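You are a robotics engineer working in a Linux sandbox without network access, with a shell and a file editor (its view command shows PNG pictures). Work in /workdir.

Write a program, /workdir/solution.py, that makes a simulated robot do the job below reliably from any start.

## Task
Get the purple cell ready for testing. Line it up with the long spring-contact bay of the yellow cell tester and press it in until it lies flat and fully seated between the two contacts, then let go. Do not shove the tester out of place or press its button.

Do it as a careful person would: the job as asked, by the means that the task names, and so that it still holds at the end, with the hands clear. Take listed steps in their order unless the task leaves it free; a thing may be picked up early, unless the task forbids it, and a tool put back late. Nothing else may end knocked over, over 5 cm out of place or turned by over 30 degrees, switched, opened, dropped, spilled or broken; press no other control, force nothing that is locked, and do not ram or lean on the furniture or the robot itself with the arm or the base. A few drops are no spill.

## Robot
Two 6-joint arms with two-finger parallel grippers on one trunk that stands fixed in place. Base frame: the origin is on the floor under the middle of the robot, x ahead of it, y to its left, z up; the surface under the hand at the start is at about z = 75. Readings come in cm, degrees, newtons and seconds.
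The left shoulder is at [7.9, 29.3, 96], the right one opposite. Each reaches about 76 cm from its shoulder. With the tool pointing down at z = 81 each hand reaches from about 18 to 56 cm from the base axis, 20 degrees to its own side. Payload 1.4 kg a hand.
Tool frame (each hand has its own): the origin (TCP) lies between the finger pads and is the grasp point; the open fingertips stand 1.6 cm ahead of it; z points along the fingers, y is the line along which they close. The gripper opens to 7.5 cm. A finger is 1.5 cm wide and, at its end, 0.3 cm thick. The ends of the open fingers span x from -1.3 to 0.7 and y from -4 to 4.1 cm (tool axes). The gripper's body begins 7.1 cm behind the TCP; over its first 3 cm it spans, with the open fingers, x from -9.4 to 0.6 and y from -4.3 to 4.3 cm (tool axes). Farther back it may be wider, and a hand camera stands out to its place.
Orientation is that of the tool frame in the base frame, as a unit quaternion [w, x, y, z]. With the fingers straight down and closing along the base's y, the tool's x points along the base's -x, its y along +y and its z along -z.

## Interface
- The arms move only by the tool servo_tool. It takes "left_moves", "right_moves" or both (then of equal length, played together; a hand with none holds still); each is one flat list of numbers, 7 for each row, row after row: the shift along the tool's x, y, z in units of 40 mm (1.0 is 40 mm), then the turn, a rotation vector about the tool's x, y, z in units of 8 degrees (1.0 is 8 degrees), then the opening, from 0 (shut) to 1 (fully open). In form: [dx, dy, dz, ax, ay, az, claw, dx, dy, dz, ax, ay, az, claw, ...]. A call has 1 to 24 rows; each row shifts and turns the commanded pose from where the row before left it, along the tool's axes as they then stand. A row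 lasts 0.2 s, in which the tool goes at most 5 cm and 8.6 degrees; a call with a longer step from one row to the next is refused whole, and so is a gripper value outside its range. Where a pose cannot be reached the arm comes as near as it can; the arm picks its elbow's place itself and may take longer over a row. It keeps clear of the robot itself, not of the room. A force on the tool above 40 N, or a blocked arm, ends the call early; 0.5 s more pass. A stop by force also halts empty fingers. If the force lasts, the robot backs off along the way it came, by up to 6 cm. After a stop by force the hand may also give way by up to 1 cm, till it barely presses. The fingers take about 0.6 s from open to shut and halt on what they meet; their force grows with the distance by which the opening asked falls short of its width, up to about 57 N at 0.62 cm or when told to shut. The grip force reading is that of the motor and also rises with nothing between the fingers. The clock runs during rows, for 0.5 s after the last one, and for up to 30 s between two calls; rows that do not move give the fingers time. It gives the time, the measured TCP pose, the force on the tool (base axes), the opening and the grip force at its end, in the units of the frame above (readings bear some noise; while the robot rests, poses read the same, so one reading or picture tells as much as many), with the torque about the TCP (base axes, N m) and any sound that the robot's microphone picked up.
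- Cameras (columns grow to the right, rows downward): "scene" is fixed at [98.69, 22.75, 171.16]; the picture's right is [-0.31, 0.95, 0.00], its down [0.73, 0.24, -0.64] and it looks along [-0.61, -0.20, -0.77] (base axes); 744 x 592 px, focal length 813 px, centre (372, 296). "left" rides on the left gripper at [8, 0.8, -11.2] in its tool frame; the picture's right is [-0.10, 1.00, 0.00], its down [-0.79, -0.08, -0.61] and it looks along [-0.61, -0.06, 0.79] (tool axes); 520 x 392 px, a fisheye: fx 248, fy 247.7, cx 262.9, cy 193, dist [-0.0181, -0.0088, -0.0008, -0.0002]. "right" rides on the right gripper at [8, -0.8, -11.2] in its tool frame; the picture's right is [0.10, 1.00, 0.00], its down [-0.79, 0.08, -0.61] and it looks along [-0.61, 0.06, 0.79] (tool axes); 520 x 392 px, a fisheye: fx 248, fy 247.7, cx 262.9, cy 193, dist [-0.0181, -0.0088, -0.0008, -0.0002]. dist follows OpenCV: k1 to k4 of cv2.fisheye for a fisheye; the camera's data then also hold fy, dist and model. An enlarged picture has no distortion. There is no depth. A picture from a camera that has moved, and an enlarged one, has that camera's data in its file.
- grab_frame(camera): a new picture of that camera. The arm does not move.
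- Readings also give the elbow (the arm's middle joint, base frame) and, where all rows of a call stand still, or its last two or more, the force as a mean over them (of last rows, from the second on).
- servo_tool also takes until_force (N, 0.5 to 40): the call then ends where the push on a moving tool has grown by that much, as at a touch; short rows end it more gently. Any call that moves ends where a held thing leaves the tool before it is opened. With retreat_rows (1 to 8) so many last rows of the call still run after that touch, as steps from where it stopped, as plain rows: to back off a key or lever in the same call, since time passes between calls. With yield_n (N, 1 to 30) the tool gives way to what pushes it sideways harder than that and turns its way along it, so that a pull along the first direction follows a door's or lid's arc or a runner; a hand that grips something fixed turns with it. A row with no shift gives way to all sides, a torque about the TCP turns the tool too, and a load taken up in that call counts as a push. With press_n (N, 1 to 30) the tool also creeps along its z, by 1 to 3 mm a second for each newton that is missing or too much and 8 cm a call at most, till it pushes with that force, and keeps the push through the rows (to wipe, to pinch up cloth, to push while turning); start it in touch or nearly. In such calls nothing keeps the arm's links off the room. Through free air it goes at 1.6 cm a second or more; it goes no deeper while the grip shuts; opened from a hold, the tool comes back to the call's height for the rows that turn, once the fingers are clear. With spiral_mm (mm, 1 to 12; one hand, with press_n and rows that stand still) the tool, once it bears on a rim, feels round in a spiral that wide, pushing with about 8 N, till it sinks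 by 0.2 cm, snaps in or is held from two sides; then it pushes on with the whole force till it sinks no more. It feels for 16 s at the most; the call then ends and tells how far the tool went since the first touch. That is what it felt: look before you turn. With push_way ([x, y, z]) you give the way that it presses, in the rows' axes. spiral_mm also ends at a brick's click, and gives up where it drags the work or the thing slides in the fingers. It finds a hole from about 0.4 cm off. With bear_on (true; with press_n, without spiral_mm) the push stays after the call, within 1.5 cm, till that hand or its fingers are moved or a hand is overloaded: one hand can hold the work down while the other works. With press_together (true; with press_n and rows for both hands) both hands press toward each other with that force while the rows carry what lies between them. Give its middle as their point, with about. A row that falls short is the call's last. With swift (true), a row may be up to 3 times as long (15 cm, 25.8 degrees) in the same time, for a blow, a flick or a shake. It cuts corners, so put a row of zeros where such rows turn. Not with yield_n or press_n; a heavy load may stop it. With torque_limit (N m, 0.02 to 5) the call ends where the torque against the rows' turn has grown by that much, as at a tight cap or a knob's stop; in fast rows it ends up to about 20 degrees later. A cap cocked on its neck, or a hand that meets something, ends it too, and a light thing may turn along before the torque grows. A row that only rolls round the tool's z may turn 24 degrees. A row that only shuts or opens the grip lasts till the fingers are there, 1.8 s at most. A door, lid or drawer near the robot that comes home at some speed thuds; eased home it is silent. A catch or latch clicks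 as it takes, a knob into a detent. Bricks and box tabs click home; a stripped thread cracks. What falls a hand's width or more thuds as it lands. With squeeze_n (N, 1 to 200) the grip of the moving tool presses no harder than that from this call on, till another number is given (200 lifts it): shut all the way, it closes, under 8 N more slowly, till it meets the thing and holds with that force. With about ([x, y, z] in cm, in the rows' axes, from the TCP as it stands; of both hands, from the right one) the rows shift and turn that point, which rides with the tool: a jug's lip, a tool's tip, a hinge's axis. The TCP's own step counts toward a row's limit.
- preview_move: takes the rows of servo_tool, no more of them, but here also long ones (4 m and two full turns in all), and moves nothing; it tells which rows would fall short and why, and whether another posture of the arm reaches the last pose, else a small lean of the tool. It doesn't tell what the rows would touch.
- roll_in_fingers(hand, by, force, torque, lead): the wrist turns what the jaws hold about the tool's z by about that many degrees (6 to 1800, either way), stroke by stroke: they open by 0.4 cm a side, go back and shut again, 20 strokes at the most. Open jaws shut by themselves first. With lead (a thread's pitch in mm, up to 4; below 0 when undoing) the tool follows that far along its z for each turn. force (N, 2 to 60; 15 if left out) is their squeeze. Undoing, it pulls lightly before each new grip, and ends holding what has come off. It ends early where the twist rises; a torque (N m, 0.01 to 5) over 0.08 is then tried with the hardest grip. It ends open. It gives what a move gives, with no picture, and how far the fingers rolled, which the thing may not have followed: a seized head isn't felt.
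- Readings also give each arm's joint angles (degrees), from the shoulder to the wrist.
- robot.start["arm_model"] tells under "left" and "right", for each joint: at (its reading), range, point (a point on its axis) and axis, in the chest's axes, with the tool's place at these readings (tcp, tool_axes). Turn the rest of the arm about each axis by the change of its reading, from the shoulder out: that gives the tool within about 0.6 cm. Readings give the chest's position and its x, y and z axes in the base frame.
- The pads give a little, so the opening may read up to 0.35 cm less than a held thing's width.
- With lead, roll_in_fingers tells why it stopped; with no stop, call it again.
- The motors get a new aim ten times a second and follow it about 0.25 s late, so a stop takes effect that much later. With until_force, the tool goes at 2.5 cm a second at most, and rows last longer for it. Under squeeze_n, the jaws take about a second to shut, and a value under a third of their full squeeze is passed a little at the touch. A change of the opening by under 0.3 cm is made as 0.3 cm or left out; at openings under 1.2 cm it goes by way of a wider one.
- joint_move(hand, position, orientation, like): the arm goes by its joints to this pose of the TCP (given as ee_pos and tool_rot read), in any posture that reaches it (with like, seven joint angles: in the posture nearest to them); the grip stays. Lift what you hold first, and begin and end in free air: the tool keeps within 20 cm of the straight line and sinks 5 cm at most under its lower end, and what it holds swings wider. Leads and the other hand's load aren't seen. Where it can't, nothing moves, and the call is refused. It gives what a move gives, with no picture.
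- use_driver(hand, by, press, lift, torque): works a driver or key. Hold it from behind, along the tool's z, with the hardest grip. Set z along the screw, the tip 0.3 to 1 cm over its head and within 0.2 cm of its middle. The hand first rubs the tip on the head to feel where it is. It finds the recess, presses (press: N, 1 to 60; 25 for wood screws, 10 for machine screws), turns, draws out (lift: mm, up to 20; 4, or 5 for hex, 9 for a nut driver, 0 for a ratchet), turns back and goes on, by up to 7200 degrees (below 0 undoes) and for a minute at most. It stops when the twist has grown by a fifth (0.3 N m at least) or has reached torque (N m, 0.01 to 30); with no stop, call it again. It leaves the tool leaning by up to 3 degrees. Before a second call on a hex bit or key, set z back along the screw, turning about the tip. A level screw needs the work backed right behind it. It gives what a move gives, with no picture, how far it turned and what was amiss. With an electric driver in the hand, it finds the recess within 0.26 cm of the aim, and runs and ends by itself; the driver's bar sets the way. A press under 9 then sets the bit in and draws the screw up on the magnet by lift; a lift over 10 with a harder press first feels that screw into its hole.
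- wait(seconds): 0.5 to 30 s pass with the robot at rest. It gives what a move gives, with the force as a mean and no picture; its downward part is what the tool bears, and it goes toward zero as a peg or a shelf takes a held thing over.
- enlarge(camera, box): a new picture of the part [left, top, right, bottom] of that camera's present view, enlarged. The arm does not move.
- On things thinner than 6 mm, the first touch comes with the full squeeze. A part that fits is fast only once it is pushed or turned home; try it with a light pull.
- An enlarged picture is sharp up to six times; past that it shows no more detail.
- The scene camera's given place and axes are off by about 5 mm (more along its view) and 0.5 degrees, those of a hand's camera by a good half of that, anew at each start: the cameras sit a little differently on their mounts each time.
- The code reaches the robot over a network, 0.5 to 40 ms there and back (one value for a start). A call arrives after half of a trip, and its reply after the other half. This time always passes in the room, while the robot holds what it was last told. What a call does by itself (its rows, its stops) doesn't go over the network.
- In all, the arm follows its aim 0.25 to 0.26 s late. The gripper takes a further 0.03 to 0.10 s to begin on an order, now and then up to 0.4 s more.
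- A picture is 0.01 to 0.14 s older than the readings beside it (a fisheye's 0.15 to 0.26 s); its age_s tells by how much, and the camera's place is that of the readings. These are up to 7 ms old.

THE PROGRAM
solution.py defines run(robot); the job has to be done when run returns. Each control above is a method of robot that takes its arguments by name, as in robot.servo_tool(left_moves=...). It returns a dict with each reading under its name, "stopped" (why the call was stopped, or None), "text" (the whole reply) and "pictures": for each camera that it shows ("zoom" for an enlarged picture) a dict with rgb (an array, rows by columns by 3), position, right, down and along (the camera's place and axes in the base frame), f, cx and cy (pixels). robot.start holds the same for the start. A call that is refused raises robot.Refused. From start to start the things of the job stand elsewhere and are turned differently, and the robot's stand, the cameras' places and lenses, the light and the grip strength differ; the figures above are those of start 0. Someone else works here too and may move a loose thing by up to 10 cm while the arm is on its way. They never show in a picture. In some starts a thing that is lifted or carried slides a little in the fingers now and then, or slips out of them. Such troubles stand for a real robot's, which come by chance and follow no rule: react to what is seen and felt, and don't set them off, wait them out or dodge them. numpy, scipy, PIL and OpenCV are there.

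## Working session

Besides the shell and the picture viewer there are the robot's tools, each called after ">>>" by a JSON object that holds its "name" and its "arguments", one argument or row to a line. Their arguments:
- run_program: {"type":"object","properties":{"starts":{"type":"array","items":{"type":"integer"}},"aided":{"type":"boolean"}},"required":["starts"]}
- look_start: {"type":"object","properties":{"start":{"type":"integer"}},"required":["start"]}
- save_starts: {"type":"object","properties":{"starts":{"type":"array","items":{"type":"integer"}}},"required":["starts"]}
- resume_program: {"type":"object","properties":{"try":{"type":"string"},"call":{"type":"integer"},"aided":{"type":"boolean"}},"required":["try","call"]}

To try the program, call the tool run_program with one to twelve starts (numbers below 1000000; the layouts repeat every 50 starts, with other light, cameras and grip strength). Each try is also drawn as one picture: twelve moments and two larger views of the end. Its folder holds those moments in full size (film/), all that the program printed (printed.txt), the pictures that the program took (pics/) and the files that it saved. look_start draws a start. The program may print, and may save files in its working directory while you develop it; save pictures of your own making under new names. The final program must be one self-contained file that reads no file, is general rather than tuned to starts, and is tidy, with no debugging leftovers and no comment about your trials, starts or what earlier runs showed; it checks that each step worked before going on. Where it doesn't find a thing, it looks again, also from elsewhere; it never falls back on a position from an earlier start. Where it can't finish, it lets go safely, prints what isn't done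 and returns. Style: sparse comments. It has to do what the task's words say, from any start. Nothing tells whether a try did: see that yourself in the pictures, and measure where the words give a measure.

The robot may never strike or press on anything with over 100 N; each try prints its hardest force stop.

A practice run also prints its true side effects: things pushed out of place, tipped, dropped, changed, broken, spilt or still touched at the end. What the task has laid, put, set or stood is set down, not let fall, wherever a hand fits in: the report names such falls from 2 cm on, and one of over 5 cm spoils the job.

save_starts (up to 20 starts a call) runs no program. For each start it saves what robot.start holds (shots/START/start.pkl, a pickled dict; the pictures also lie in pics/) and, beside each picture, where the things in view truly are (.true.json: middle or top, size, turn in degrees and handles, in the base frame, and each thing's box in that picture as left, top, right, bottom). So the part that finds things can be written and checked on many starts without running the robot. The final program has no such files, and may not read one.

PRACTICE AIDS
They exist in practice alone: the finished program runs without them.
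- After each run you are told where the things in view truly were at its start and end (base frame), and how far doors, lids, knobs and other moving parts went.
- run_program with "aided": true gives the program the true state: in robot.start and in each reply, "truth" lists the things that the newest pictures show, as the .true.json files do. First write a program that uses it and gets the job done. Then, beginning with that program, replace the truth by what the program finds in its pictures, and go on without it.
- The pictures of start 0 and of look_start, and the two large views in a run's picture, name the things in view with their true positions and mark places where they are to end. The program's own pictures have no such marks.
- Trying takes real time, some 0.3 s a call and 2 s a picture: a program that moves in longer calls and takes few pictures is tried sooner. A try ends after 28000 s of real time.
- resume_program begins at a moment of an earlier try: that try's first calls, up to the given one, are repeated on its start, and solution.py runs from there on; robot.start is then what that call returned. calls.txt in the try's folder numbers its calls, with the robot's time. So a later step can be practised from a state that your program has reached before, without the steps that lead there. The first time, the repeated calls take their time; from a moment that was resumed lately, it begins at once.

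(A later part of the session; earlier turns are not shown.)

>>> {"name": "run_program", "arguments": {
  "starts": [150,153,155,156,159,161,162,164,165,168,169,170],
  "aided": true
}}

```text
start 150: the program ran to its end; ended at 70 s after 63 calls; force stops 0; side effects: none; picture: runs/040_start150/film.png
truly, at the start (base frame, cm): lithium cell middle [40.3, -1.7, 75.7], turned 11.0 degrees; tester bay top [48.9, 7.7, 76.2], turned 45.0 degrees; left pad reverse key middle [42.6, -17.0, 77.5], slid to -0.0 (shut 0.0, open 0.2); right pad reverse key middle [38.4, -22.2, 77.5], slid to -0.0 (shut 0.0, open 0.2); lithium cell middle [39.4, -18.6, 75.9], turned -129.0 degrees; remote control lid middle [41.0, -19.8, 77.0], turned to -0.0 degrees (shut 0.0, open 125.0); left pad inner key middle [42.7, -18.9, 77.5], slid to -0.0 (shut 0.0, open 0.2); right pad inner key middle [40.2, -22.1, 77.5], slid to -0.0 (shut 0.0, open 0.2); right pad outer key middle [38.6, -24.0, 77.5], slid to -0.0 (shut 0.0, open 0.2); left pad outer key middle [44.6, -16.8, 77.5], slid to -0.0 (shut 0.0, open 0.2); left pad forward key middle [44.6, -18.8, 77.5], slid to -0.0 (shut 0.0, open 0.2); remote control middle [41.1, -20.0, 76.0], turned -129.0 degrees; right pad forward key middle [40.5, -24.0, 77.5], slid to -0.0 (shut 0.0, open 0.2); test button middle [48.5, 10.9, 76.5], slid to -0.0 (shut 0.0, open 0.2); cell tester middle [47.0, 9.5, 76.2], turned 45.0 degrees; near small motor flag middle [39.5, -27.8, 75.8], turned to -0.0 degrees (shut 0.0, open 360.0)
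truly, at the end (base frame, cm): lithium cell middle [48.8, 7.7, 76.9], turned 46.0 degrees; tester bay top [48.8, 7.7, 76.2], turned 45.0 degrees; test button middle [48.5, 10.9, 76.5], slid to -0.0 (shut 0.0, open 0.2); cell tester middle [47.0, 9.5, 76.2], turned 45.0 degrees; craft stick offcut middle [62.0, 9.0, 75.1], turned -35.0 degrees; craft stick middle [58.3, -3.9, 75.1], turned -132.0 degrees; lithium cell middle [22.0, -38.2, 76.1], turned -134.0 degrees; cell tray middle [23.7, -40.0, 75.7], turned -135.0 degrees; near gear motor flag middle [36.9, -29.2, 75.5], turned to 0.0 degrees (shut 0.0, open 360.0); near gear motor middle [39.0, -30.0, 75.5], turned 71.0 degrees; right pad outer key middle [38.6, -24.0, 77.5], slid to -0.0 (shut 0.0, open 0.2); near small motor flag middle [39.5, -27.8, 75.8], turned to -0.0 degrees (shut 0.0, open 360.0); near small motor middle [39.9, -28.1, 75.8], turned 53.0 degrees; right pad reverse key middle [38.4, -22.2, 77.5], slid to -0.0 (shut 0.0, open 0.2); left pad outer key middle [44.6, -16.8, 77.5], slid to -0.0 (shut 0.0, open 0.2); right pad forward key middle [40.5, -24.0, 77.5], slid to -0.0 (shut 0.0, open 0.2)
truly, parts that move: left pad reverse key slides from 0 (shut) to 2 (open) mm: -0 at the start, -0 to -0 on the way, -0 at the end; right pad reverse key slides from 0 (shut) to 2 (open) mm: -0 at the start, -0 to -0 on the way, -0 at the end; remote control lid turns from 0 (shut) to 125 (open) degrees: -0 at the start, -0 to -0 on the way, -0 at the end; left pad inner key slides from 0 (shut) to 2 (open) mm: -0 at the start, -0 to -0 on the way, -0 at the end; right pad inner key slides from 0 (shut) to 2 (open) mm: -0 at the start, -0 to -0 on the way, -0 at the end; right pad outer key slides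 from 0 (shut) to 2 (open) mm: -0 at the start, -0 to -0 on the way, -0 at the end; left pad outer key slides from 0 (shut) to 2 (open) mm: -0 at the start, -0 to -0 on the way, -0 at the end; left pad forward key slides from 0 (shut) to 2 (open) mm: -0 at the start, -0 to -0 on the way, -0 at the end
The cell is seated in the tester.
TRUE [0.  0.  1.9] yaw 46.0 bay [48.8, 7.7] 45.0 top 76.2

start 153: the program ran to its end; ended at 83 s after 66 calls; force stops 0; side effects: none; picture: runs/040_start153/film.png
truly, at the start (base frame, cm): lithium cell middle [34.0, -10.4, 75.7], turned -132.0 degrees; tester bay top [48.9, 0.6, 76.2], turned 45.0 degrees; left pad reverse key middle [42.6, -24.1, 77.5], slid to -0.0 (shut 0.0, open 0.2); left pad outer key middle [44.6, -23.9, 77.5], slid to -0.0 (shut 0.0, open 0.2); left pad inner key middle [42.7, -26.0, 77.5], slid to -0.0 (shut 0.0, open 0.2); remote control lid middle [41.0, -26.9, 77.0], turned to -0.0 degrees (shut 0.0, open 125.0); lithium cell middle [39.4, -25.7, 75.9], turned -129.0 degrees; right pad reverse key middle [38.4, -29.2, 77.5], slid to -0.0 (shut 0.0, open 0.2); left pad forward key middle [44.6, -25.8, 77.5], slid to -0.0 (shut 0.0, open 0.2); right pad inner key middle [40.2, -29.2, 77.5], slid to -0.0 (shut 0.0, open 0.2); remote control middle [41.1, -27.1, 76.0], turned -129.0 degrees; right pad outer key middle [38.6, -31.1, 77.5], slid to -0.0 (shut 0.0, open 0.2); right pad forward key middle [40.5, -31.0, 77.5], slid to -0.0 (shut 0.0, open 0.2); near small motor flag middle [39.5, -34.9, 75.8], turned to -0.0 degrees (shut 0.0, open 360.0); near small motor middle [39.9, -35.2, 75.8], turned 53.0 degrees; far small motor flag middle [47.1, -33.5, 75.8], turned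 to 0.0 degrees (shut 0.0, open 360.0)
truly, at the end (base frame, cm): lithium cell middle [48.9, 0.7, 76.9], turned 46.0 degrees; tester bay top [48.9, 0.7, 76.2], turned 45.0 degrees; test button middle [48.6, 3.8, 76.5], slid to -0.0 (shut 0.0, open 0.2); cell tester middle [47.1, 2.5, 76.2], turned 45.0 degrees; craft stick offcut middle [62.0, 1.9, 75.1], turned -35.0 degrees; craft stick middle [64.1, -5.2, 75.1], turned -127.0 degrees; right pad outer key middle [38.6, -31.1, 77.5], slid to -0.0 (shut 0.0, open 0.2); lithium cell middle [22.0, -45.3, 76.1], turned -134.0 degrees; right pad reverse key middle [38.4, -29.2, 77.5], slid to -0.0 (shut 0.0, open 0.2); right pad forward key middle [40.5, -31.0, 77.5], slid to -0.0 (shut 0.0, open 0.2); right pad inner key middle [40.2, -29.2, 77.5], slid to -0.0 (shut 0.0, open 0.2); cell tray middle [23.7, -47.0, 75.7], turned -135.0 degrees; near gear motor middle [39.0, -37.0, 75.5], turned 71.0 degrees; near small motor flag middle [39.5, -34.9, 75.8], turned to -0.0 degrees (shut 0.0, open 360.0); near small motor middle [39.9, -35.2, 75.8], turned 53.0 degrees; remote control lid middle [41.0, -26.9, 77.0], turned to -0.0 degrees (shut 0.0, open 125.0)
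truly, parts that move: left pad reverse key slides from 0 (shut) to 2 (open) mm: -0 at the start, -0 to -0 on the way, -0 at the end; left pad outer key slides from 0 (shut) to 2 (open) mm: -0 at the start, -0 to -0 on the way, -0 at the end; left pad inner key slides from 0 (shut) to 2 (open) mm: -0 at the start, -0 to -0 on the way, -0 at the end; remote control lid turns from 0 (shut) to 125 (open) degrees: -0 at the start, -0 to -0 on the way, -0 at the end; right pad reverse key slides from 0 (shut) to 2 (open) mm: -0 at the start, -0 to -0 on the way, -0 at the end; left pad forward key slides from 0 (shut) to 2 (open) mm: -0 at the start, -0 to -0 on the way, -0 at the end; right pad inner key slides from 0 (shut) to 2 (open) mm: -0 at the start, -0 to -0 on the way, -0 at the end; right pad outer key slides from 0 (shut) to 2 (open) mm: -0 at the start, -0 to -0 on the way, -0 at the end
The cell is seated in the tester.
TRUE [0.  0.  1.9] yaw 46.0 bay [48.9, 0.7] 45.0 top 76.2

start 155: the program ran to its end; ended at 111 s after 112 calls; force stops 0; side effects: none; picture: runs/040_start155/film.png
truly, at the start (base frame, cm): lithium cell middle [31.4, -11.7, 75.7], turned 64.0 degrees; tester bay top [45.3, 4.2, 76.2], turned 45.0 degrees; test button middle [45.0, 7.4, 76.5], slid to -0.0 (shut 0.0, open 0.2); cell tester middle [43.5, 6.0, 76.2], turned 45.0 degrees; left pad reverse key middle [39.0, -20.6, 77.5], slid to -0.0 (shut 0.0, open 0.2); right pad reverse key middle [34.9, -25.7, 77.5], slid to -0.0 (shut 0.0, open 0.2); left pad inner key middle [39.1, -22.4, 77.5], slid to -0.0 (shut 0.0, open 0.2); remote control lid middle [37.5, -23.4, 77.0], turned to -0.0 degrees (shut 0.0, open 125.0); right pad inner key middle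 [36.7, -25.7, 77.5], slid to -0.0 (shut 0.0, open 0.2); lithium cell middle [35.9, -22.1, 75.9], turned -129.0 degrees; left pad outer key middle [41.0, -20.4, 77.5], slid to -0.0 (shut 0.0, open 0.2); right pad outer key middle [35.1, -27.5, 77.5], slid to -0.0 (shut 0.0, open 0.2); left pad forward key middle [41.1, -22.3, 77.5], slid to -0.0 (shut 0.0, open 0.2); right pad forward key middle [36.9, -27.5, 77.5], slid to -0.0 (shut 0.0, open 0.2); remote control middle [37.6, -23.5, 76.0], turned -129.0 degrees; near small motor flag middle [36.0, -31.3, 75.8], turned to -0.0 degrees (shut 0.0, open 360.0)
truly, at the end (base frame, cm): lithium cell middle [45.0, 4.5, 76.9], turned 46.0 degrees; tester bay top [45.0, 4.5, 76.2], turned 46.0 degrees; test button middle [44.6, 7.7, 76.5], slid to -0.0 (shut 0.0, open 0.2); cell tester middle [43.2, 6.3, 76.2], turned 46.0 degrees; craft stick offcut middle [58.5, 5.4, 75.1], turned -35.0 degrees; craft stick middle [54.8, -7.4, 75.1], turned -132.0 degrees; craft stick middle [57.2, -6.0, 75.1], turned -125.0 degrees; craft stick middle [60.5, -1.7, 75.1], turned -127.0 degrees; craft stick middle [59.6, -4.6, 75.1], turned -132.0 degrees; right pad outer key middle [35.1, -27.5, 77.5], slid to -0.0 (shut 0.0, open 0.2); lithium cell middle [18.4, -41.8, 76.1], turned -134.0 degrees; right pad reverse key middle [34.9, -25.7, 77.5], slid to -0.0 (shut 0.0, open 0.2); near gear motor middle [35.4, -33.5, 75.5], turned 71.0 degrees; right pad forward key middle [36.9, -27.5, 77.5], slid to -0.0 (shut 0.0, open 0.2); cell tray middle [20.2, -43.5, 75.7], turned -135.0 degrees; near small motor flag middle [36.0, -31.3, 75.8], turned to -0.0 degrees (shut 0.0, open 360.0)
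truly, parts that move: test button slides from 0 (shut) to 2 (open) mm: -0 at the start, -0 to -0 on the way, -0 at the end; left pad reverse key slides from 0 (shut) to 2 (open) mm: -0 at the start, -0 to -0 on the way, -0 at the end; right pad reverse key slides from 0 (shut) to 2 (open) mm: -0 at the start, -0 to -0 on the way, -0 at the end; left pad inner key slides from 0 (shut) to 2 (open) mm: -0 at the start, -0 to -0 on the way, -0 at the end; remote control lid turns from 0 (shut) to 125 (open) degrees: -0 at the start, -0 to -0 on the way, -0 at the end; right pad inner key slides from 0 (shut) to 2 (open) mm: -0 at the start, -0 to -0 on the way, -0 at the end; left pad outer key slides from 0 (shut) to 2 (open) mm: -0 at the start, -0 to -0 on the way, -0 at the end; right pad outer key slides from 0 (shut) to 2 (open) mm: -0 at the start, -0 to -0 on the way, -0 at the end
The cell is seated in the tester.
TRUE [0.  0.  1.9] yaw 46.0 bay [45.0, 4.5] 46.0 top 76.2

start 156: the program ran to its end; ended at 103 s after 93 calls; force stops 0; side effects: none; picture: runs/040_start156/film.png
truly, at the start (base frame, cm): lithium cell middle [39.2, -7.6, 75.7], turned 148.0 degrees; tester bay top [52.4, 4.2, 76.2], turned 45.0 degrees; right pad reverse key middle [41.9, -25.7, 77.5], slid to -0.0 (shut 0.0, open 0.2); left pad reverse key middle [46.1, -20.6, 77.5], slid to -0.0 (shut 0.0, open 0.2); right pad inner key middle [43.8, -25.7, 77.5], slid to -0.0 (shut 0.0, open 0.2); remote control lid middle [44.6, -23.4, 77.0], turned to -0.0 degrees (shut 0.0, open 125.0); right pad outer key middle [42.1, -27.5, 77.5], slid to -0.0 (shut 0.0, open 0.2); lithium cell middle [43.0, -22.1, 75.9], turned -129.0 degrees; left pad inner key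 middle [46.2, -22.4, 77.5], slid to -0.0 (shut 0.0, open 0.2); right pad forward key middle [44.0, -27.5, 77.5], slid to -0.0 (shut 0.0, open 0.2); left pad outer key middle [48.1, -20.4, 77.5], slid to -0.0 (shut 0.0, open 0.2); left pad forward key middle [48.2, -22.3, 77.5], slid to -0.0 (shut 0.0, open 0.2); remote control middle [44.6, -23.5, 76.0], turned -129.0 degrees; near small motor flag middle [43.0, -31.3, 75.8], turned to -0.0 degrees (shut 0.0, open 360.0); near small motor middle [43.4, -31.7, 75.8], turned 53.0 degrees; near gear motor flag middle [40.4, -32.7, 75.5], turned to 0.0 degrees (shut 0.0, open 360.0)
truly, at the end (base frame, cm): lithium cell middle [52.4, 4.2, 76.9], turned 45.0 degrees; tester bay top [52.4, 4.2, 76.2], turned 45.0 degrees; test button middle [52.0, 7.4, 76.5], slid to -0.0 (shut 0.0, open 0.2); cell tester middle [50.6, 6.0, 76.2], turned 45.0 degrees; craft stick offcut middle [65.5, 5.4, 75.1], turned -35.0 degrees; craft stick middle [61.9, -7.4, 75.1], turned -132.0 degrees; craft stick middle [67.6, -1.7, 75.1], turned -127.0 degrees; lithium cell middle [25.5, -41.8, 76.1], turned -134.0 degrees; craft stick middle [66.7, -4.6, 75.1], turned -132.0 degrees; cell tray middle [27.2, -43.5, 75.7], turned -135.0 degrees; spare motor middle [15.9, -45.6, 75.8], turned -75.0 degrees; near gear motor flag middle [40.4, -32.7, 75.5], turned to 0.0 degrees (shut 0.0, open 360.0); right pad outer key middle [42.1, -27.5, 77.5], slid to -0.0 (shut 0.0, open 0.2); left pad outer key middle [48.1, -20.4, 77.5], slid to -0.0 (shut 0.0, open 0.2); right pad reverse key middle [41.9, -25.7, 77.5], slid to -0.0 (shut 0.0, open 0.2); near gear motor middle [42.5, -33.5, 75.5], turned 71.0 degrees
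truly, parts that move: right pad reverse key slides from 0 (shut) to 2 (open) mm: -0 at the start, -0 to -0 on the way, -0 at the end; left pad reverse key slides from 0 (shut) to 2 (open) mm: -0 at the start, -0 to -0 on the way, -0 at the end; right pad inner key slides from 0 (shut) to 2 (open) mm: -0 at the start, -0 to -0 on the way, -0 at the end; remote control lid turns from 0 (shut) to 125 (open) degrees: -0 at the start, -0 to -0 on the way, -0 at the end; right pad outer key slides from 0 (shut) to 2 (open) mm: -0 at the start, -0 to -0 on the way, -0 at the end; left pad inner key slides from 0 (shut) to 2 (open) mm: -0 at the start, -0 to -0 on the way, -0 at the end; right pad forward key slides from 0 (shut) to 2 (open) mm: -0 at the start, -0 to -0 on the way, -0 at the end; left pad outer key slides from 0 (shut) to 2 (open) mm: -0 at the start, -0 to -0 on the way, -0 at the end
The cell is seated in the tester.
TRUE [0.  0.  1.9] yaw 45.0 bay [52.4, 4.2] 45.0 top 76.2

start 159: the program ran to its end; ended at 87 s after 78 calls; force stops 0; side effects: none; picture: runs/040_start159/film.png
truly, at the start (base frame, cm): lithium cell middle [41.3, -8.6, 75.7], turned 38.0 degrees; tester bay top [48.9, 0.6, 76.2], turned 45.0 degrees; left pad reverse key middle [42.6, -24.1, 77.5], slid to -0.0 (shut 0.0, open 0.2); lithium cell middle [39.4, -25.7, 75.9], turned -129.0 degrees; left pad inner key middle [42.7, -25.9, 77.5], slid to -0.0 (shut 0.0, open 0.2); left pad outer key middle [44.6, -23.9, 77.5], slid to -0.0 (shut 0.0, open 0.2); remote control lid middle [41.0, -26.9, 77.0], turned to -0.0 degrees (shut 0.0, open 125.0); right pad reverse key middle [38.4, -29.2, 77.5], slid to -0.0 (shut 0.0, open 0.2); right pad inner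 key middle [40.2, -29.2, 77.5], slid to -0.0 (shut 0.0, open 0.2); left pad forward key middle [44.6, -25.8, 77.5], slid to -0.0 (shut 0.0, open 0.2); test button middle [48.5, 3.8, 76.5], slid to -0.0 (shut 0.0, open 0.2); remote control middle [41.1, -27.1, 76.0], turned -129.0 degrees; right pad outer key middle [38.6, -31.1, 77.5], slid to -0.0 (shut 0.0, open 0.2); cell tester middle [47.0, 2.5, 76.2], turned 45.0 degrees; right pad forward key middle [40.5, -31.0, 77.5], slid to -0.0 (shut 0.0, open 0.2); near small motor flag middle [39.5, -34.9, 75.8], turned to -0.0 degrees (shut 0.0, open 360.0)
truly, at the end (base frame, cm): lithium cell middle [48.9, 0.7, 76.9], turned 45.0 degrees; tester bay top [48.9, 0.7, 76.2], turned 45.0 degrees; test button middle [48.5, 3.8, 76.5], slid to -0.0 (shut 0.0, open 0.2); cell tester middle [47.0, 2.5, 76.2], turned 45.0 degrees; craft stick offcut middle [62.0, 1.9, 75.1], turned -35.0 degrees; craft stick middle [58.3, -10.9, 75.1], turned -132.0 degrees; craft stick middle [60.7, -9.5, 75.1], turned -125.0 degrees; craft stick middle [64.1, -5.2, 75.1], turned -127.0 degrees; lithium cell middle [22.0, -45.3, 76.1], turned -134.0 degrees; right pad outer key middle [38.6, -31.1, 77.5], slid to -0.0 (shut 0.0, open 0.2); right pad reverse key middle [38.4, -29.2, 77.5], slid to -0.0 (shut 0.0, open 0.2); near gear motor flag middle [36.9, -36.2, 75.5], turned to 0.0 degrees (shut 0.0, open 360.0); cell tray middle [23.7, -47.0, 75.7], turned -135.0 degrees; right pad forward key middle [40.5, -31.0, 77.5], slid to -0.0 (shut 0.0, open 0.2); right pad inner key middle [40.2, -29.2, 77.5], slid to -0.0 (shut 0.0, open 0.2); near gear motor middle [39.0, -37.0, 75.5], turned 71.0 degrees
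truly, parts that move: left pad reverse key slides from 0 (shut) to 2 (open) mm: -0 at the start, -0 to -0 on the way, -0 at the end; left pad inner key slides from 0 (shut) to 2 (open) mm: -0 at the start, -0 to -0 on the way, -0 at the end; left pad outer key slides from 0 (shut) to 2 (open) mm: -0 at the start, -0 to -0 on the way, -0 at the end; remote control lid turns from 0 (shut) to 125 (open) degrees: -0 at the start, -0 to -0 on the way, -0 at the end; right pad reverse key slides from 0 (shut) to 2 (open) mm: -0 at the start, -0 to -0 on the way, -0 at the end; right pad inner key slides from 0 (shut) to 2 (open) mm: -0 at the start, -0 to -0 on the way, -0 at the end; left pad forward key slides from 0 (shut) to 2 (open) mm: -0 at the start, -0 to -0 on the way, -0 at the end; test button slides from 0 (shut) to 2 (open) mm: -0 at the start, -0 to -0 on the way, -0 at the end
The cell is seated in the tester.
TRUE [0.  0.  1.9] yaw 45.0 bay [48.9, 0.7] 45.0 top 76.2

start 161: the program ran to its end; ended at 86 s after 69 calls; force stops 0; side effects: none; picture: runs/040_start161/film.png
truly, at the start (base frame, cm): lithium cell middle [29.5, -13.2, 75.7], turned 103.0 degrees; tester bay top [45.3, 4.2, 76.2], turned 45.0 degrees; right pad inner key middle [36.7, -25.7, 77.5], slid to -0.0 (shut 0.0, open 0.2); right pad forward key middle [36.9, -27.5, 77.5], slid to -0.0 (shut 0.0, open 0.2); right pad reverse key middle [34.9, -25.7, 77.5], slid to -0.0 (shut 0.0, open 0.2); right pad outer key middle [35.1, -27.5, 77.5], slid to -0.0 (shut 0.0, open 0.2); left pad inner key middle [39.1, -22.4, 77.5], slid to -0.0 (shut 0.0, open 0.2); remote control lid middle [37.5, -23.4, 77.0], turned to -0.0 degrees (shut 0.0, open 125.0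); left pad forward key middle [41.1, -22.3, 77.5], slid to -0.0 (shut 0.0, open 0.2); left pad reverse key middle [39.0, -20.6, 77.5], slid to -0.0 (shut 0.0, open 0.2); left pad outer key middle [41.0, -20.4, 77.5], slid to -0.0 (shut 0.0, open 0.2); lithium cell middle [35.9, -22.1, 75.9], turned -129.0 degrees; remote control middle [37.6, -23.5, 76.0], turned -129.0 degrees; near small motor flag middle [36.0, -31.3, 75.8], turned to -0.0 degrees (shut 0.0, open 360.0); near small motor middle [36.4, -31.7, 75.8], turned 53.0 degrees; far small motor middle [43.9, -30.3, 75.8], turned 49.0 degrees
truly, at the end (base frame, cm): lithium cell middle [45.3, 4.2, 76.9], turned 45.0 degrees; tester bay top [45.3, 4.2, 76.2], turned 45.0 degrees; test button middle [44.9, 7.4, 76.5], slid to -0.0 (shut 0.0, open 0.2); cell tester middle [43.4, 6.0, 76.2], turned 45.0 degrees; craft stick offcut middle [58.5, 5.4, 75.1], turned -35.0 degrees; craft stick middle [60.5, -1.7, 75.1], turned -127.0 degrees; craft stick middle [59.6, -4.6, 75.1], turned -132.0 degrees; right pad outer key middle [35.1, -27.5, 77.5], slid to -0.0 (shut 0.0, open 0.2); lithium cell middle [18.4, -41.8, 76.1], turned -134.0 degrees; right pad reverse key middle [34.9, -25.7, 77.5], slid to -0.0 (shut 0.0, open 0.2); near gear motor middle [35.4, -33.5, 75.5], turned 71.0 degrees; right pad forward key middle [36.9, -27.5, 77.5], slid to -0.0 (shut 0.0, open 0.2); cell tray middle [20.2, -43.5, 75.7], turned -135.0 degrees; near small motor middle [36.4, -31.7, 75.8], turned 53.0 degrees; right pad inner key middle [36.7, -25.7, 77.5], slid to -0.0 (shut 0.0, open 0.2); remote control lid middle [37.5, -23.4, 77.0], turned to -0.0 degrees (shut 0.0, open 125.0)
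truly, parts that move: right pad inner key slides from 0 (shut) to 2 (open) mm: -0 at the start, -0 to -0 on the way, -0 at the end; right pad forward key slides from 0 (shut) to 2 (open) mm: -0 at the start, -0 to -0 on the way, -0 at the end; right pad reverse key slides from 0 (shut) to 2 (open) mm: -0 at the start, -0 to -0 on the way, -0 at the end; right pad outer key slides from 0 (shut) to 2 (open) mm: -0 at the start, -0 to -0 on the way, -0 at the end; left pad inner key slides from 0 (shut) to 2 (open) mm: -0 at the start, -0 to -0 on the way, -0 at the end; remote control lid turns from 0 (shut) to 125 (open) degrees: -0 at the start, -0 to -0 on the way, -0 at the end; left pad forward key slides from 0 (shut) to 2 (open) mm: -0 at the start, -0 to -0 on the way, -0 at the end; left pad reverse key slides from 0 (shut) to 2 (open) mm: -0 at the start, -0 to -0 on the way, -0 at the end
The cell is seated in the tester.
TRUE [0.  0.  1.9] yaw 45.0 bay [45.3, 4.2] 45.0 top 76.2

start 162: the program ran to its end; ended at 78 s after 67 calls; force stops 0; side effects: none; picture: runs/040_start162/film.png
truly, at the start (base frame, cm): lithium cell middle [32.5, -6.2, 75.7], turned 99.0 degrees; tester bay top [48.9, 7.7, 76.2], turned 45.0 degrees; right pad reverse key middle [38.4, -22.2, 77.5], slid to -0.0 (shut 0.0, open 0.2); left pad reverse key middle [42.6, -17.0, 77.5], slid to -0.0 (shut 0.0, open 0.2); left pad inner key middle [42.7, -18.9, 77.5], slid to -0.0 (shut 0.0, open 0.2); right pad inner key middle [40.2, -22.1, 77.5], slid to -0.0 (shut 0.0, open 0.2); remote control lid middle [41.0, -19.8, 77.0], turned to -0.0 degrees (shut 0.0, open 125.0); right pad outer key middle [38.6, -24.0, 77.5], slid to -0.0 (shut 0.0, open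 0.2); left pad outer key middle [44.6, -16.8, 77.5], slid to -0.0 (shut 0.0, open 0.2); lithium cell middle [39.4, -18.6, 75.9], turned -129.0 degrees; left pad forward key middle [44.6, -18.8, 77.5], slid to -0.0 (shut 0.0, open 0.2); right pad forward key middle [40.5, -24.0, 77.5], slid to -0.0 (shut 0.0, open 0.2); remote control middle [41.1, -20.0, 76.0], turned -129.0 degrees; near small motor flag middle [39.5, -27.8, 75.8], turned to -0.0 degrees (shut 0.0, open 360.0); near small motor middle [39.9, -28.1, 75.8], turned 53.0 degrees; near gear motor middle [39.0, -30.0, 75.5], turned 71.0 degrees
truly, at the end (base frame, cm): lithium cell middle [48.9, 7.7, 76.9], turned 45.0 degrees; tester bay top [48.8, 7.7, 76.2], turned 45.0 degrees; test button middle [48.5, 10.9, 76.5], slid to -0.0 (shut 0.0, open 0.2); cell tester middle [47.0, 9.5, 76.2], turned 45.0 degrees; craft stick offcut middle [62.0, 9.0, 75.1], turned -35.0 degrees; craft stick middle [58.3, -3.9, 75.1], turned -132.0 degrees; craft stick middle [60.7, -2.5, 75.1], turned -125.0 degrees; lithium cell middle [22.0, -38.2, 76.1], turned -134.0 degrees; craft stick middle [64.1, 1.8, 75.1], turned -127.0 degrees; craft stick middle [63.1, -1.1, 75.1], turned -132.0 degrees; cell tray middle [23.7, -40.0, 75.7], turned -135.0 degrees; near gear motor middle [39.0, -30.0, 75.5], turned 71.0 degrees; right pad outer key middle [38.6, -24.0, 77.5], slid to -0.0 (shut 0.0, open 0.2); spare motor middle [12.3, -42.1, 75.8], turned -75.0 degrees; near small motor flag middle [39.5, -27.8, 75.8], turned to -0.0 degrees (shut 0.0, open 360.0); near small motor middle [39.9, -28.1, 75.8], turned 53.0 degrees
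truly, parts that move: right pad reverse key slides from 0 (shut) to 2 (open) mm: -0 at the start, -0 to -0 on the way, -0 at the end; left pad reverse key slides from 0 (shut) to 2 (open) mm: -0 at the start, -0 to -0 on the way, -0 at the end; left pad inner key slides from 0 (shut) to 2 (open) mm: -0 at the start, -0 to -0 on the way, -0 at the end; right pad inner key slides from 0 (shut) to 2 (open) mm: -0 at the start, -0 to -0 on the way, -0 at the end; remote control lid turns from 0 (shut) to 125 (open) degrees: -0 at the start, -0 to -0 on the way, -0 at the end; right pad outer key slides from 0 (shut) to 2 (open) mm: -0 at the start, -0 to -0 on the way, -0 at the end; left pad outer key slides from 0 (shut) to 2 (open) mm: -0 at the start, -0 to -0 on the way, -0 at the end; left pad forward key slides from 0 (shut) to 2 (open) mm: -0 at the start, -0 to -0 on the way, -0 at the end
The cell is seated in the tester.
TRUE [ 0.07 -0.07  1.9 ] yaw 45.0 bay [48.8, 7.7] 45.0 top 76.2

start 164: the program ran to its end; ended at 251 s after 263 calls; force stops 0; side effects: none; picture: runs/040_start164/film.png
truly, at the start (base frame, cm): lithium cell middle [31.2, -9.0, 75.7], turned -147.0 degrees; tester bay top [45.3, 4.2, 76.2], turned 45.0 degrees; left pad reverse key middle [39.0, -20.6, 77.5], slid to -0.0 (shut 0.0, open 0.2); left pad outer key middle [41.0, -20.4, 77.5], slid to -0.0 (shut 0.0, open 0.2); left pad inner key middle [39.1, -22.4, 77.5], slid to -0.0 (shut 0.0, open 0.2); lithium cell middle [35.9, -22.1, 75.9], turned -129.0 degrees; remote control lid middle [37.5, -23.4, 77.0], turned to -0.0 degrees (shut 0.0, open 125.0); right pad reverse key middle [34.9, -25.7, 77.5], slid to -0.0 (shut 0.0, open 0.2); left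 pad forward key middle [41.1, -22.3, 77.5], slid to -0.0 (shut 0.0, open 0.2); test button middle [45.0, 7.4, 76.5], slid to -0.0 (shut 0.0, open 0.2); cell tester middle [43.5, 6.0, 76.2], turned 45.0 degrees; right pad inner key middle [36.7, -25.7, 77.5], slid to -0.0 (shut 0.0, open 0.2); remote control middle [37.6, -23.5, 76.0], turned -129.0 degrees; right pad outer key middle [35.1, -27.5, 77.5], slid to -0.0 (shut 0.0, open 0.2); right pad forward key middle [36.9, -27.5, 77.5], slid to -0.0 (shut 0.0, open 0.2); near small motor flag middle [36.0, -31.3, 75.8], turned to -0.0 degrees (shut 0.0, open 360.0)
truly, at the end (base frame, cm): lithium cell middle [45.2, 2.9, 76.9], turned 51.0 degrees; tester bay top [45.2, 2.9, 76.2], turned 51.0 degrees; test button middle [44.5, 6.0, 76.5], slid to -0.0 (shut 0.0, open 0.2); cell tester middle [43.2, 4.5, 76.2], turned 51.0 degrees; craft stick offcut middle [58.5, 5.4, 75.1], turned -35.0 degrees; craft stick middle [54.8, -7.4, 75.1], turned -132.0 degrees; craft stick middle [57.2, -6.0, 75.1], turned -125.0 degrees; craft stick middle [60.5, -1.7, 75.1], turned -127.0 degrees; craft stick middle [59.6, -4.6, 75.1], turned -132.0 degrees; lithium cell middle [18.4, -41.8, 76.1], turned -134.0 degrees; right pad outer key middle [35.1, -27.5, 77.5], slid to -0.0 (shut 0.0, open 0.2); right pad reverse key middle [34.9, -25.7, 77.5], slid to -0.0 (shut 0.0, open 0.2); near gear motor middle [35.4, -33.5, 75.5], turned 71.0 degrees; cell tray middle [20.2, -43.5, 75.7], turned -135.0 degrees; right pad forward key middle [36.9, -27.5, 77.5], slid to -0.0 (shut 0.0, open 0.2); near small motor flag middle [36.0, -31.3, 75.8], turned to -0.0 degrees (shut 0.0, open 360.0)
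truly, parts that move: left pad reverse key slides from 0 (shut) to 2 (open) mm: -0 at the start, -0 to -0 on the way, -0 at the end; left pad outer key slides from 0 (shut) to 2 (open) mm: -0 at the start, -0 to -0 on the way, -0 at the end; left pad inner key slides from 0 (shut) to 2 (open) mm: -0 at the start, -0 to -0 on the way, -0 at the end; remote control lid turns from 0 (shut) to 125 (open) degrees: -0 at the start, -0 to -0 on the way, -0 at the end; right pad reverse key slides from 0 (shut) to 2 (open) mm: -0 at the start, -0 to -0 on the way, -0 at the end; left pad forward key slides from 0 (shut) to 2 (open) mm: -0 at the start, -0 to -0 on the way, -0 at the end; test button slides from 0 (shut) to 2 (open) mm: -0 at the start, -0 to -0 on the way, -0 at the end; right pad inner key slides from 0 (shut) to 2 (open) mm: -0 at the start, -0 to -0 on the way, -0 at the end
The cell is seated in the tester.
TRUE [0.  0.  1.9] yaw 51.0 bay [45.2, 2.9] 51.0 top 76.2

start 165: the program ran to its end; ended at 98 s after 93 calls; force stops 0; side effects: none; picture: runs/040_start165/film.png
truly, at the start (base frame, cm): lithium cell middle [41.0, -0.7, 75.7], turned -50.0 degrees; tester bay top [48.9, 7.7, 76.2], turned 45.0 degrees; test button middle [48.5, 10.9, 76.5], slid to -0.0 (shut 0.0, open 0.2); cell tester middle [47.0, 9.5, 76.2], turned 45.0 degrees; right pad reverse key middle [38.4, -22.2, 77.5], slid to -0.0 (shut 0.0, open 0.2); left pad reverse key middle [42.6, -17.0, 77.5], slid to -0.0 (shut 0.0, open 0.2); lithium cell middle [39.4, -18.6, 75.9], turned -129.0 degrees; remote control lid middle [41.0, -19.8, 77.0], turned to -0.0 degrees (shut 0.0, open 125.0); left pad inner key middle [42.7, -18.9, 77.5], slid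 to -0.0 (shut 0.0, open 0.2); right pad inner key middle [40.2, -22.1, 77.5], slid to -0.0 (shut 0.0, open 0.2); right pad outer key middle [38.6, -24.0, 77.5], slid to -0.0 (shut 0.0, open 0.2); left pad outer key middle [44.6, -16.8, 77.5], slid to -0.0 (shut 0.0, open 0.2); left pad forward key middle [44.6, -18.8, 77.5], slid to -0.0 (shut 0.0, open 0.2); remote control middle [41.1, -20.0, 76.0], turned -129.0 degrees; right pad forward key middle [40.5, -24.0, 77.5], slid to -0.0 (shut 0.0, open 0.2); near small motor flag middle [39.5, -27.8, 75.8], turned to -0.0 degrees (shut 0.0, open 360.0)
truly, at the end (base frame, cm): lithium cell middle [48.8, 7.7, 76.9], turned 45.0 degrees; tester bay top [48.8, 7.7, 76.2], turned 45.0 degrees; test button middle [48.5, 10.9, 76.5], slid to -0.0 (shut 0.0, open 0.2); cell tester middle [47.0, 9.5, 76.2], turned 45.0 degrees; craft stick offcut middle [62.0, 9.0, 75.1], turned -35.0 degrees; craft stick middle [58.3, -3.9, 75.1], turned -132.0 degrees; craft stick middle [60.7, -2.5, 75.1], turned -125.0 degrees; lithium cell middle [22.0, -38.2, 76.1], turned -134.0 degrees; cell tray middle [23.7, -40.0, 75.7], turned -135.0 degrees; near gear motor flag middle [36.9, -29.2, 75.5], turned to 0.0 degrees (shut 0.0, open 360.0); near gear motor middle [39.0, -30.0, 75.5], turned 71.0 degrees; right pad outer key middle [38.6, -24.0, 77.5], slid to -0.0 (shut 0.0, open 0.2); spare motor middle [12.3, -42.1, 75.8], turned -75.0 degrees; near small motor flag middle [39.5, -27.8, 75.8], turned to -0.0 degrees (shut 0.0, open 360.0); near small motor middle [39.9, -28.1, 75.8], turned 53.0 degrees; right pad reverse key middle [38.4, -22.2, 77.5], slid to -0.0 (shut 0.0, open 0.2)
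truly, parts that move: test button slides from 0 (shut) to 2 (open) mm: -0 at the start, -0 to -0 on the way, -0 at the end; right pad reverse key slides from 0 (shut) to 2 (open) mm: -0 at the start, -0 to -0 on the way, -0 at the end; left pad reverse key slides from 0 (shut) to 2 (open) mm: -0 at the start, -0 to -0 on the way, -0 at the end; remote control lid turns from 0 (shut) to 125 (open) degrees: -0 at the start, -0 to -0 on the way, -0 at the end; left pad inner key slides from 0 (shut) to 2 (open) mm: -0 at the start, -0 to -0 on the way, -0 at the end; right pad inner key slides from 0 (shut) to 2 (open) mm: -0 at the start, -0 to -0 on the way, -0 at the end; right pad outer key slides from 0 (shut) to 2 (open) mm: -0 at the start, -0 to -0 on the way, -0 at the end; left pad outer key slides from 0 (shut) to 2 (open) mm: -0 at the start, -0 to -0 on the way, -0 at the end
The cell is seated in the tester.
TRUE [0.  0.  1.9] yaw 45.0 bay [48.8, 7.7] 45.0 top 76.2

start 168: the program ran to its end; ended at 93 s after 87 calls; force stops 0; side effects: none; picture: runs/040_start168/film.png
truly, at the start (base frame, cm): lithium cell middle [40.2, -5.1, 75.7], turned -160.0 degrees; tester bay top [52.4, 4.2, 76.2], turned 45.0 degrees; left pad reverse key middle [46.1, -20.6, 77.5], slid to -0.0 (shut 0.0, open 0.2); lithium cell middle [43.0, -22.1, 75.9], turned -129.0 degrees; right pad reverse key middle [41.9, -25.7, 77.5], slid to -0.0 (shut 0.0, open 0.2); remote control lid middle [44.6, -23.4, 77.0], turned to -0.0 degrees (shut 0.0, open 125.0); left pad inner key middle [46.2, -22.4, 77.5], slid to -0.0 (shut 0.0, open 0.2); right pad inner key middle [43.8, -25.7, 77.5], slid to -0.0 (shut 0.0, open 0.2); left pad outer key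 middle [48.1, -20.4, 77.5], slid to -0.0 (shut 0.0, open 0.2); right pad outer key middle [42.1, -27.5, 77.5], slid to -0.0 (shut 0.0, open 0.2); remote control middle [44.6, -23.5, 76.0], turned -129.0 degrees; left pad forward key middle [48.2, -22.3, 77.5], slid to -0.0 (shut 0.0, open 0.2); right pad forward key middle [44.0, -27.5, 77.5], slid to -0.0 (shut 0.0, open 0.2); cell tester middle [50.6, 6.0, 76.2], turned 45.0 degrees; test button middle [52.0, 7.4, 76.5], slid to -0.0 (shut 0.0, open 0.2); near small motor flag middle [43.0, -31.3, 75.8], turned to -0.0 degrees (shut 0.0, open 360.0)
truly, at the end (base frame, cm): lithium cell middle [52.4, 4.2, 76.9], turned 45.0 degrees; tester bay top [52.4, 4.2, 76.2], turned 45.0 degrees; test button middle [52.0, 7.3, 76.5], slid to -0.0 (shut 0.0, open 0.2); cell tester middle [50.6, 6.0, 76.2], turned 45.0 degrees; craft stick middle [61.9, -7.4, 75.1], turned -132.0 degrees; craft stick middle [67.6, -1.7, 75.1], turned -127.0 degrees; lithium cell middle [25.5, -41.8, 76.1], turned -134.0 degrees; craft stick middle [66.7, -4.6, 75.1], turned -132.0 degrees; cell tray middle [27.2, -43.5, 75.7], turned -135.0 degrees; spare motor middle [15.9, -45.6, 75.8], turned -75.0 degrees; near gear motor flag middle [40.4, -32.7, 75.5], turned to 0.0 degrees (shut 0.0, open 360.0); right pad outer key middle [42.1, -27.5, 77.5], slid to -0.0 (shut 0.0, open 0.2); left pad outer key middle [48.1, -20.4, 77.5], slid to -0.0 (shut 0.0, open 0.2); right pad reverse key middle [41.9, -25.7, 77.5], slid to -0.0 (shut 0.0, open 0.2); near gear motor middle [42.5, -33.5, 75.5], turned 71.0 degrees; left pad reverse key middle [46.1, -20.6, 77.5], slid to -0.0 (shut 0.0, open 0.2)
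truly, parts that move: left pad reverse key slides from 0 (shut) to 2 (open) mm: -0 at the start, -0 to -0 on the way, -0 at the end; right pad reverse key slides from 0 (shut) to 2 (open) mm: -0 at the start, -0 to -0 on the way, -0 at the end; remote control lid turns from 0 (shut) to 125 (open) degrees: -0 at the start, -0 to -0 on the way, -0 at the end; left pad inner key slides from 0 (shut) to 2 (open) mm: -0 at the start, -0 to -0 on the way, -0 at the end; right pad inner key slides from 0 (shut) to 2 (open) mm: -0 at the start, -0 to -0 on the way, -0 at the end; left pad outer key slides from 0 (shut) to 2 (open) mm: -0 at the start, -0 to -0 on the way, -0 at the end; right pad outer key slides from 0 (shut) to 2 (open) mm: -0 at the start, -0 to -0 on the way, -0 at the end; left pad forward key slides from 0 (shut) to 2 (open) mm: -0 at the start, -0 to -0 on the way, -0 at the end
The cell is seated in the tester.
TRUE [0.  0.  1.9] yaw 45.0 bay [52.4, 4.2] 45.0 top 76.2

start 169: the program ran to its end; ended at 105 s after 105 calls; force stops 0; side effects: none; picture: runs/040_start169/film.png
truly, at the start (base frame, cm): lithium cell middle [37.1, -5.9, 75.7], turned -52.0 degrees; tester bay top [52.4, 11.3, 76.2], turned 45.0 degrees; right pad reverse key middle [41.9, -18.6, 77.5], slid to -0.0 (shut 0.0, open 0.2); right pad outer key middle [42.1, -20.5, 77.5], slid to -0.0 (shut 0.0, open 0.2); right pad inner key middle [43.8, -18.6, 77.5], slid to -0.0 (shut 0.0, open 0.2); lithium cell middle [43.0, -15.1, 75.9], turned -129.0 degrees; remote control lid middle [44.6, -16.3, 77.0], turned to -0.0 degrees (shut 0.0, open 125.0); left pad reverse key middle [46.1, -13.5, 77.5], slid to -0.0 (shut 0.0, open 0.2); right pad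 forward key middle [44.0, -20.4, 77.5], slid to -0.0 (shut 0.0, open 0.2); left pad inner key middle [46.2, -15.3, 77.5], slid to -0.0 (shut 0.0, open 0.2); remote control middle [44.6, -16.4, 76.0], turned -129.0 degrees; left pad outer key middle [48.1, -13.3, 77.5], slid to -0.0 (shut 0.0, open 0.2); left pad forward key middle [48.2, -15.2, 77.5], slid to -0.0 (shut 0.0, open 0.2); near small motor middle [43.4, -24.6, 75.8], turned 53.0 degrees; near gear motor middle [42.5, -26.4, 75.5], turned 71.0 degrees; far small motor middle [51.0, -23.2, 75.8], turned 49.0 degrees
truly, at the end (base frame, cm): lithium cell middle [52.4, 11.3, 76.9], turned 46.0 degrees; tester bay top [52.4, 11.3, 76.2], turned 45.0 degrees; test button middle [52.0, 14.5, 76.5], slid to -0.0 (shut 0.0, open 0.2); cell tester middle [50.6, 13.1, 76.2], turned 45.0 degrees; craft stick offcut middle [65.5, 12.5, 75.1], turned -35.0 degrees; craft stick middle [61.9, -0.3, 75.1], turned -132.0 degrees; craft stick middle [64.3, 1.1, 75.1], turned -125.0 degrees; lithium cell middle [25.5, -34.7, 76.1], turned -134.0 degrees; craft stick middle [67.6, 5.4, 75.1], turned -127.0 degrees; craft stick middle [66.7, 2.5, 75.1], turned -132.0 degrees; cell tray middle [27.2, -36.4, 75.7], turned -135.0 degrees; spare motor middle [15.9, -38.5, 75.8], turned -75.0 degrees; solder coil middle [17.7, -44.5, 75.4], turned -135.0 degrees; brass tip cleaner middle [25.5, -48.8, 76.1], turned -135.0 degrees; left pad reverse key middle [46.1, -13.5, 77.5], slid to -0.0 (shut 0.0, open 0.2); cardboard plate middle [77.1, 13.5, 75.1], turned -131.0 degrees
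truly, parts that move: right pad reverse key slides from 0 (shut) to 2 (open) mm: -0 at the start, -0 to -0 on the way, -0 at the end; right pad outer key slides from 0 (shut) to 2 (open) mm: -0 at the start, -0 to -0 on the way, -0 at the end; right pad inner key slides from 0 (shut) to 2 (open) mm: -0 at the start, -0 to -0 on the way, -0 at the end; remote control lid turns from 0 (shut) to 125 (open) degrees: -0 at the start, -0 to -0 on the way, -0 at the end; left pad reverse key slides from 0 (shut) to 2 (open) mm: -0 at the start, -0 to -0 on the way, -0 at the end; right pad forward key slides from 0 (shut) to 2 (open) mm: -0 at the start, -0 to -0 on the way, -0 at the end; left pad inner key slides from 0 (shut) to 2 (open) mm: -0 at the start, -0 to -0 on the way, -0 at the end; left pad outer key slides from 0 (shut) to 2 (open) mm: -0 at the start, -0 to -0 on the way, -0 at the end
The cell is seated in the tester.
TRUE [0.  0.  1.9] yaw 46.0 bay [52.4, 11.3] 45.0 top 76.2

start 170: the program ran to its end; ended at 113 s after 102 calls; force stops 0; side effects: none; picture: runs/040_start170/film.png
truly, at the start (base frame, cm): lithium cell middle [34.9, -11.8, 75.7], turned -159.0 degrees; tester bay top [52.4, 4.2, 76.2], turned 45.0 degrees; cell tester middle [50.6, 6.0, 76.2], turned 45.0 degrees; test button middle [52.0, 7.4, 76.5], slid to -0.0 (shut 0.0, open 0.2); right pad reverse key middle [41.9, -25.7, 77.5], slid to -0.0 (shut 0.0, open 0.2); left pad reverse key middle [46.1, -20.5, 77.5], slid to -0.0 (shut 0.0, open 0.2); lithium cell middle [43.0, -22.1, 75.9], turned -129.0 degrees; remote control lid middle [44.6, -23.4, 77.0], turned to -0.0 degrees (shut 0.0, open 125.0); left pad inner key middle [46.2, -22.4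, 77.5], slid to -0.0 (shut 0.0, open 0.2); right pad inner key middle [43.8, -25.7, 77.5], slid to -0.0 (shut 0.0, open 0.2); right pad outer key middle [42.1, -27.5, 77.5], slid to -0.0 (shut 0.0, open 0.2); left pad outer key middle [48.1, -20.4, 77.5], slid to -0.0 (shut 0.0, open 0.2); right pad forward key middle [44.0, -27.5, 77.5], slid to -0.0 (shut 0.0, open 0.2); remote control middle [44.6, -23.5, 76.0], turned -129.0 degrees; left pad forward key middle [48.2, -22.3, 77.5], slid to -0.0 (shut 0.0, open 0.2); near small motor middle [43.4, -31.6, 75.8], turned 53.0 degrees
truly, at the end (base frame, cm): lithium cell middle [52.4, 4.2, 76.9], turned 45.0 degrees; tester bay top [52.4, 4.2, 76.2], turned 45.0 degrees; test button middle [52.0, 7.4, 76.5], slid to -0.0 (shut 0.0, open 0.2); cell tester middle [50.6, 6.0, 76.2], turned 45.0 degrees; craft stick offcut middle [65.5, 5.5, 75.1], turned -35.0 degrees; craft stick middle [61.9, -7.4, 75.1], turned -132.0 degrees; craft stick middle [64.3, -6.0, 75.1], turned -125.0 degrees; lithium cell middle [25.5, -41.8, 76.1], turned -134.0 degrees; craft stick middle [67.6, -1.7, 75.1], turned -127.0 degrees; craft stick middle [66.7, -4.6, 75.1], turned -132.0 degrees; cell tray middle [27.2, -43.5, 75.7], turned -135.0 degrees; spare motor middle [15.9, -45.6, 75.8], turned -75.0 degrees; right pad outer key middle [42.1, -27.5, 77.5], slid to -0.0 (shut 0.0, open 0.2); left pad outer key middle [48.1, -20.4, 77.5], slid to -0.0 (shut 0.0, open 0.2); right pad reverse key middle [41.9, -25.7, 77.5], slid to -0.0 (shut 0.0, open 0.2); near gear motor middle [42.5, -33.5, 75.5], turned 71.0 degrees
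truly, parts that move: test button slides from 0 (shut) to 2 (open) mm: -0 at the start, -0 to -0 on the way, -0 at the end; right pad reverse key slides from 0 (shut) to 2 (open) mm: -0 at the start, -0 to -0 on the way, -0 at the end; left pad reverse key slides from 0 (shut) to 2 (open) mm: -0 at the start, -0 to -0 on the way, -0 at the end; remote control lid turns from 0 (shut) to 125 (open) degrees: -0 at the start, -0 to -0 on the way, -0 at the end; left pad inner key slides from 0 (shut) to 2 (open) mm: -0 at the start, -0 to -0 on the way, -0 at the end; right pad inner key slides from 0 (shut) to 2 (open) mm: -0 at the start, -0 to -0 on the way, -0 at the end; right pad outer key slides from 0 (shut) to 2 (open) mm: -0 at the start, -0 to -0 on the way, -0 at the end; left pad outer key slides from 0 (shut) to 2 (open) mm: -0 at the start, -0 to -0 on the way, -0 at the end
The cell is seated in the tester.
TRUE [0.  0.  1.9] yaw 45.0 bay [52.4, 4.2] 45.0 top 76.2
```

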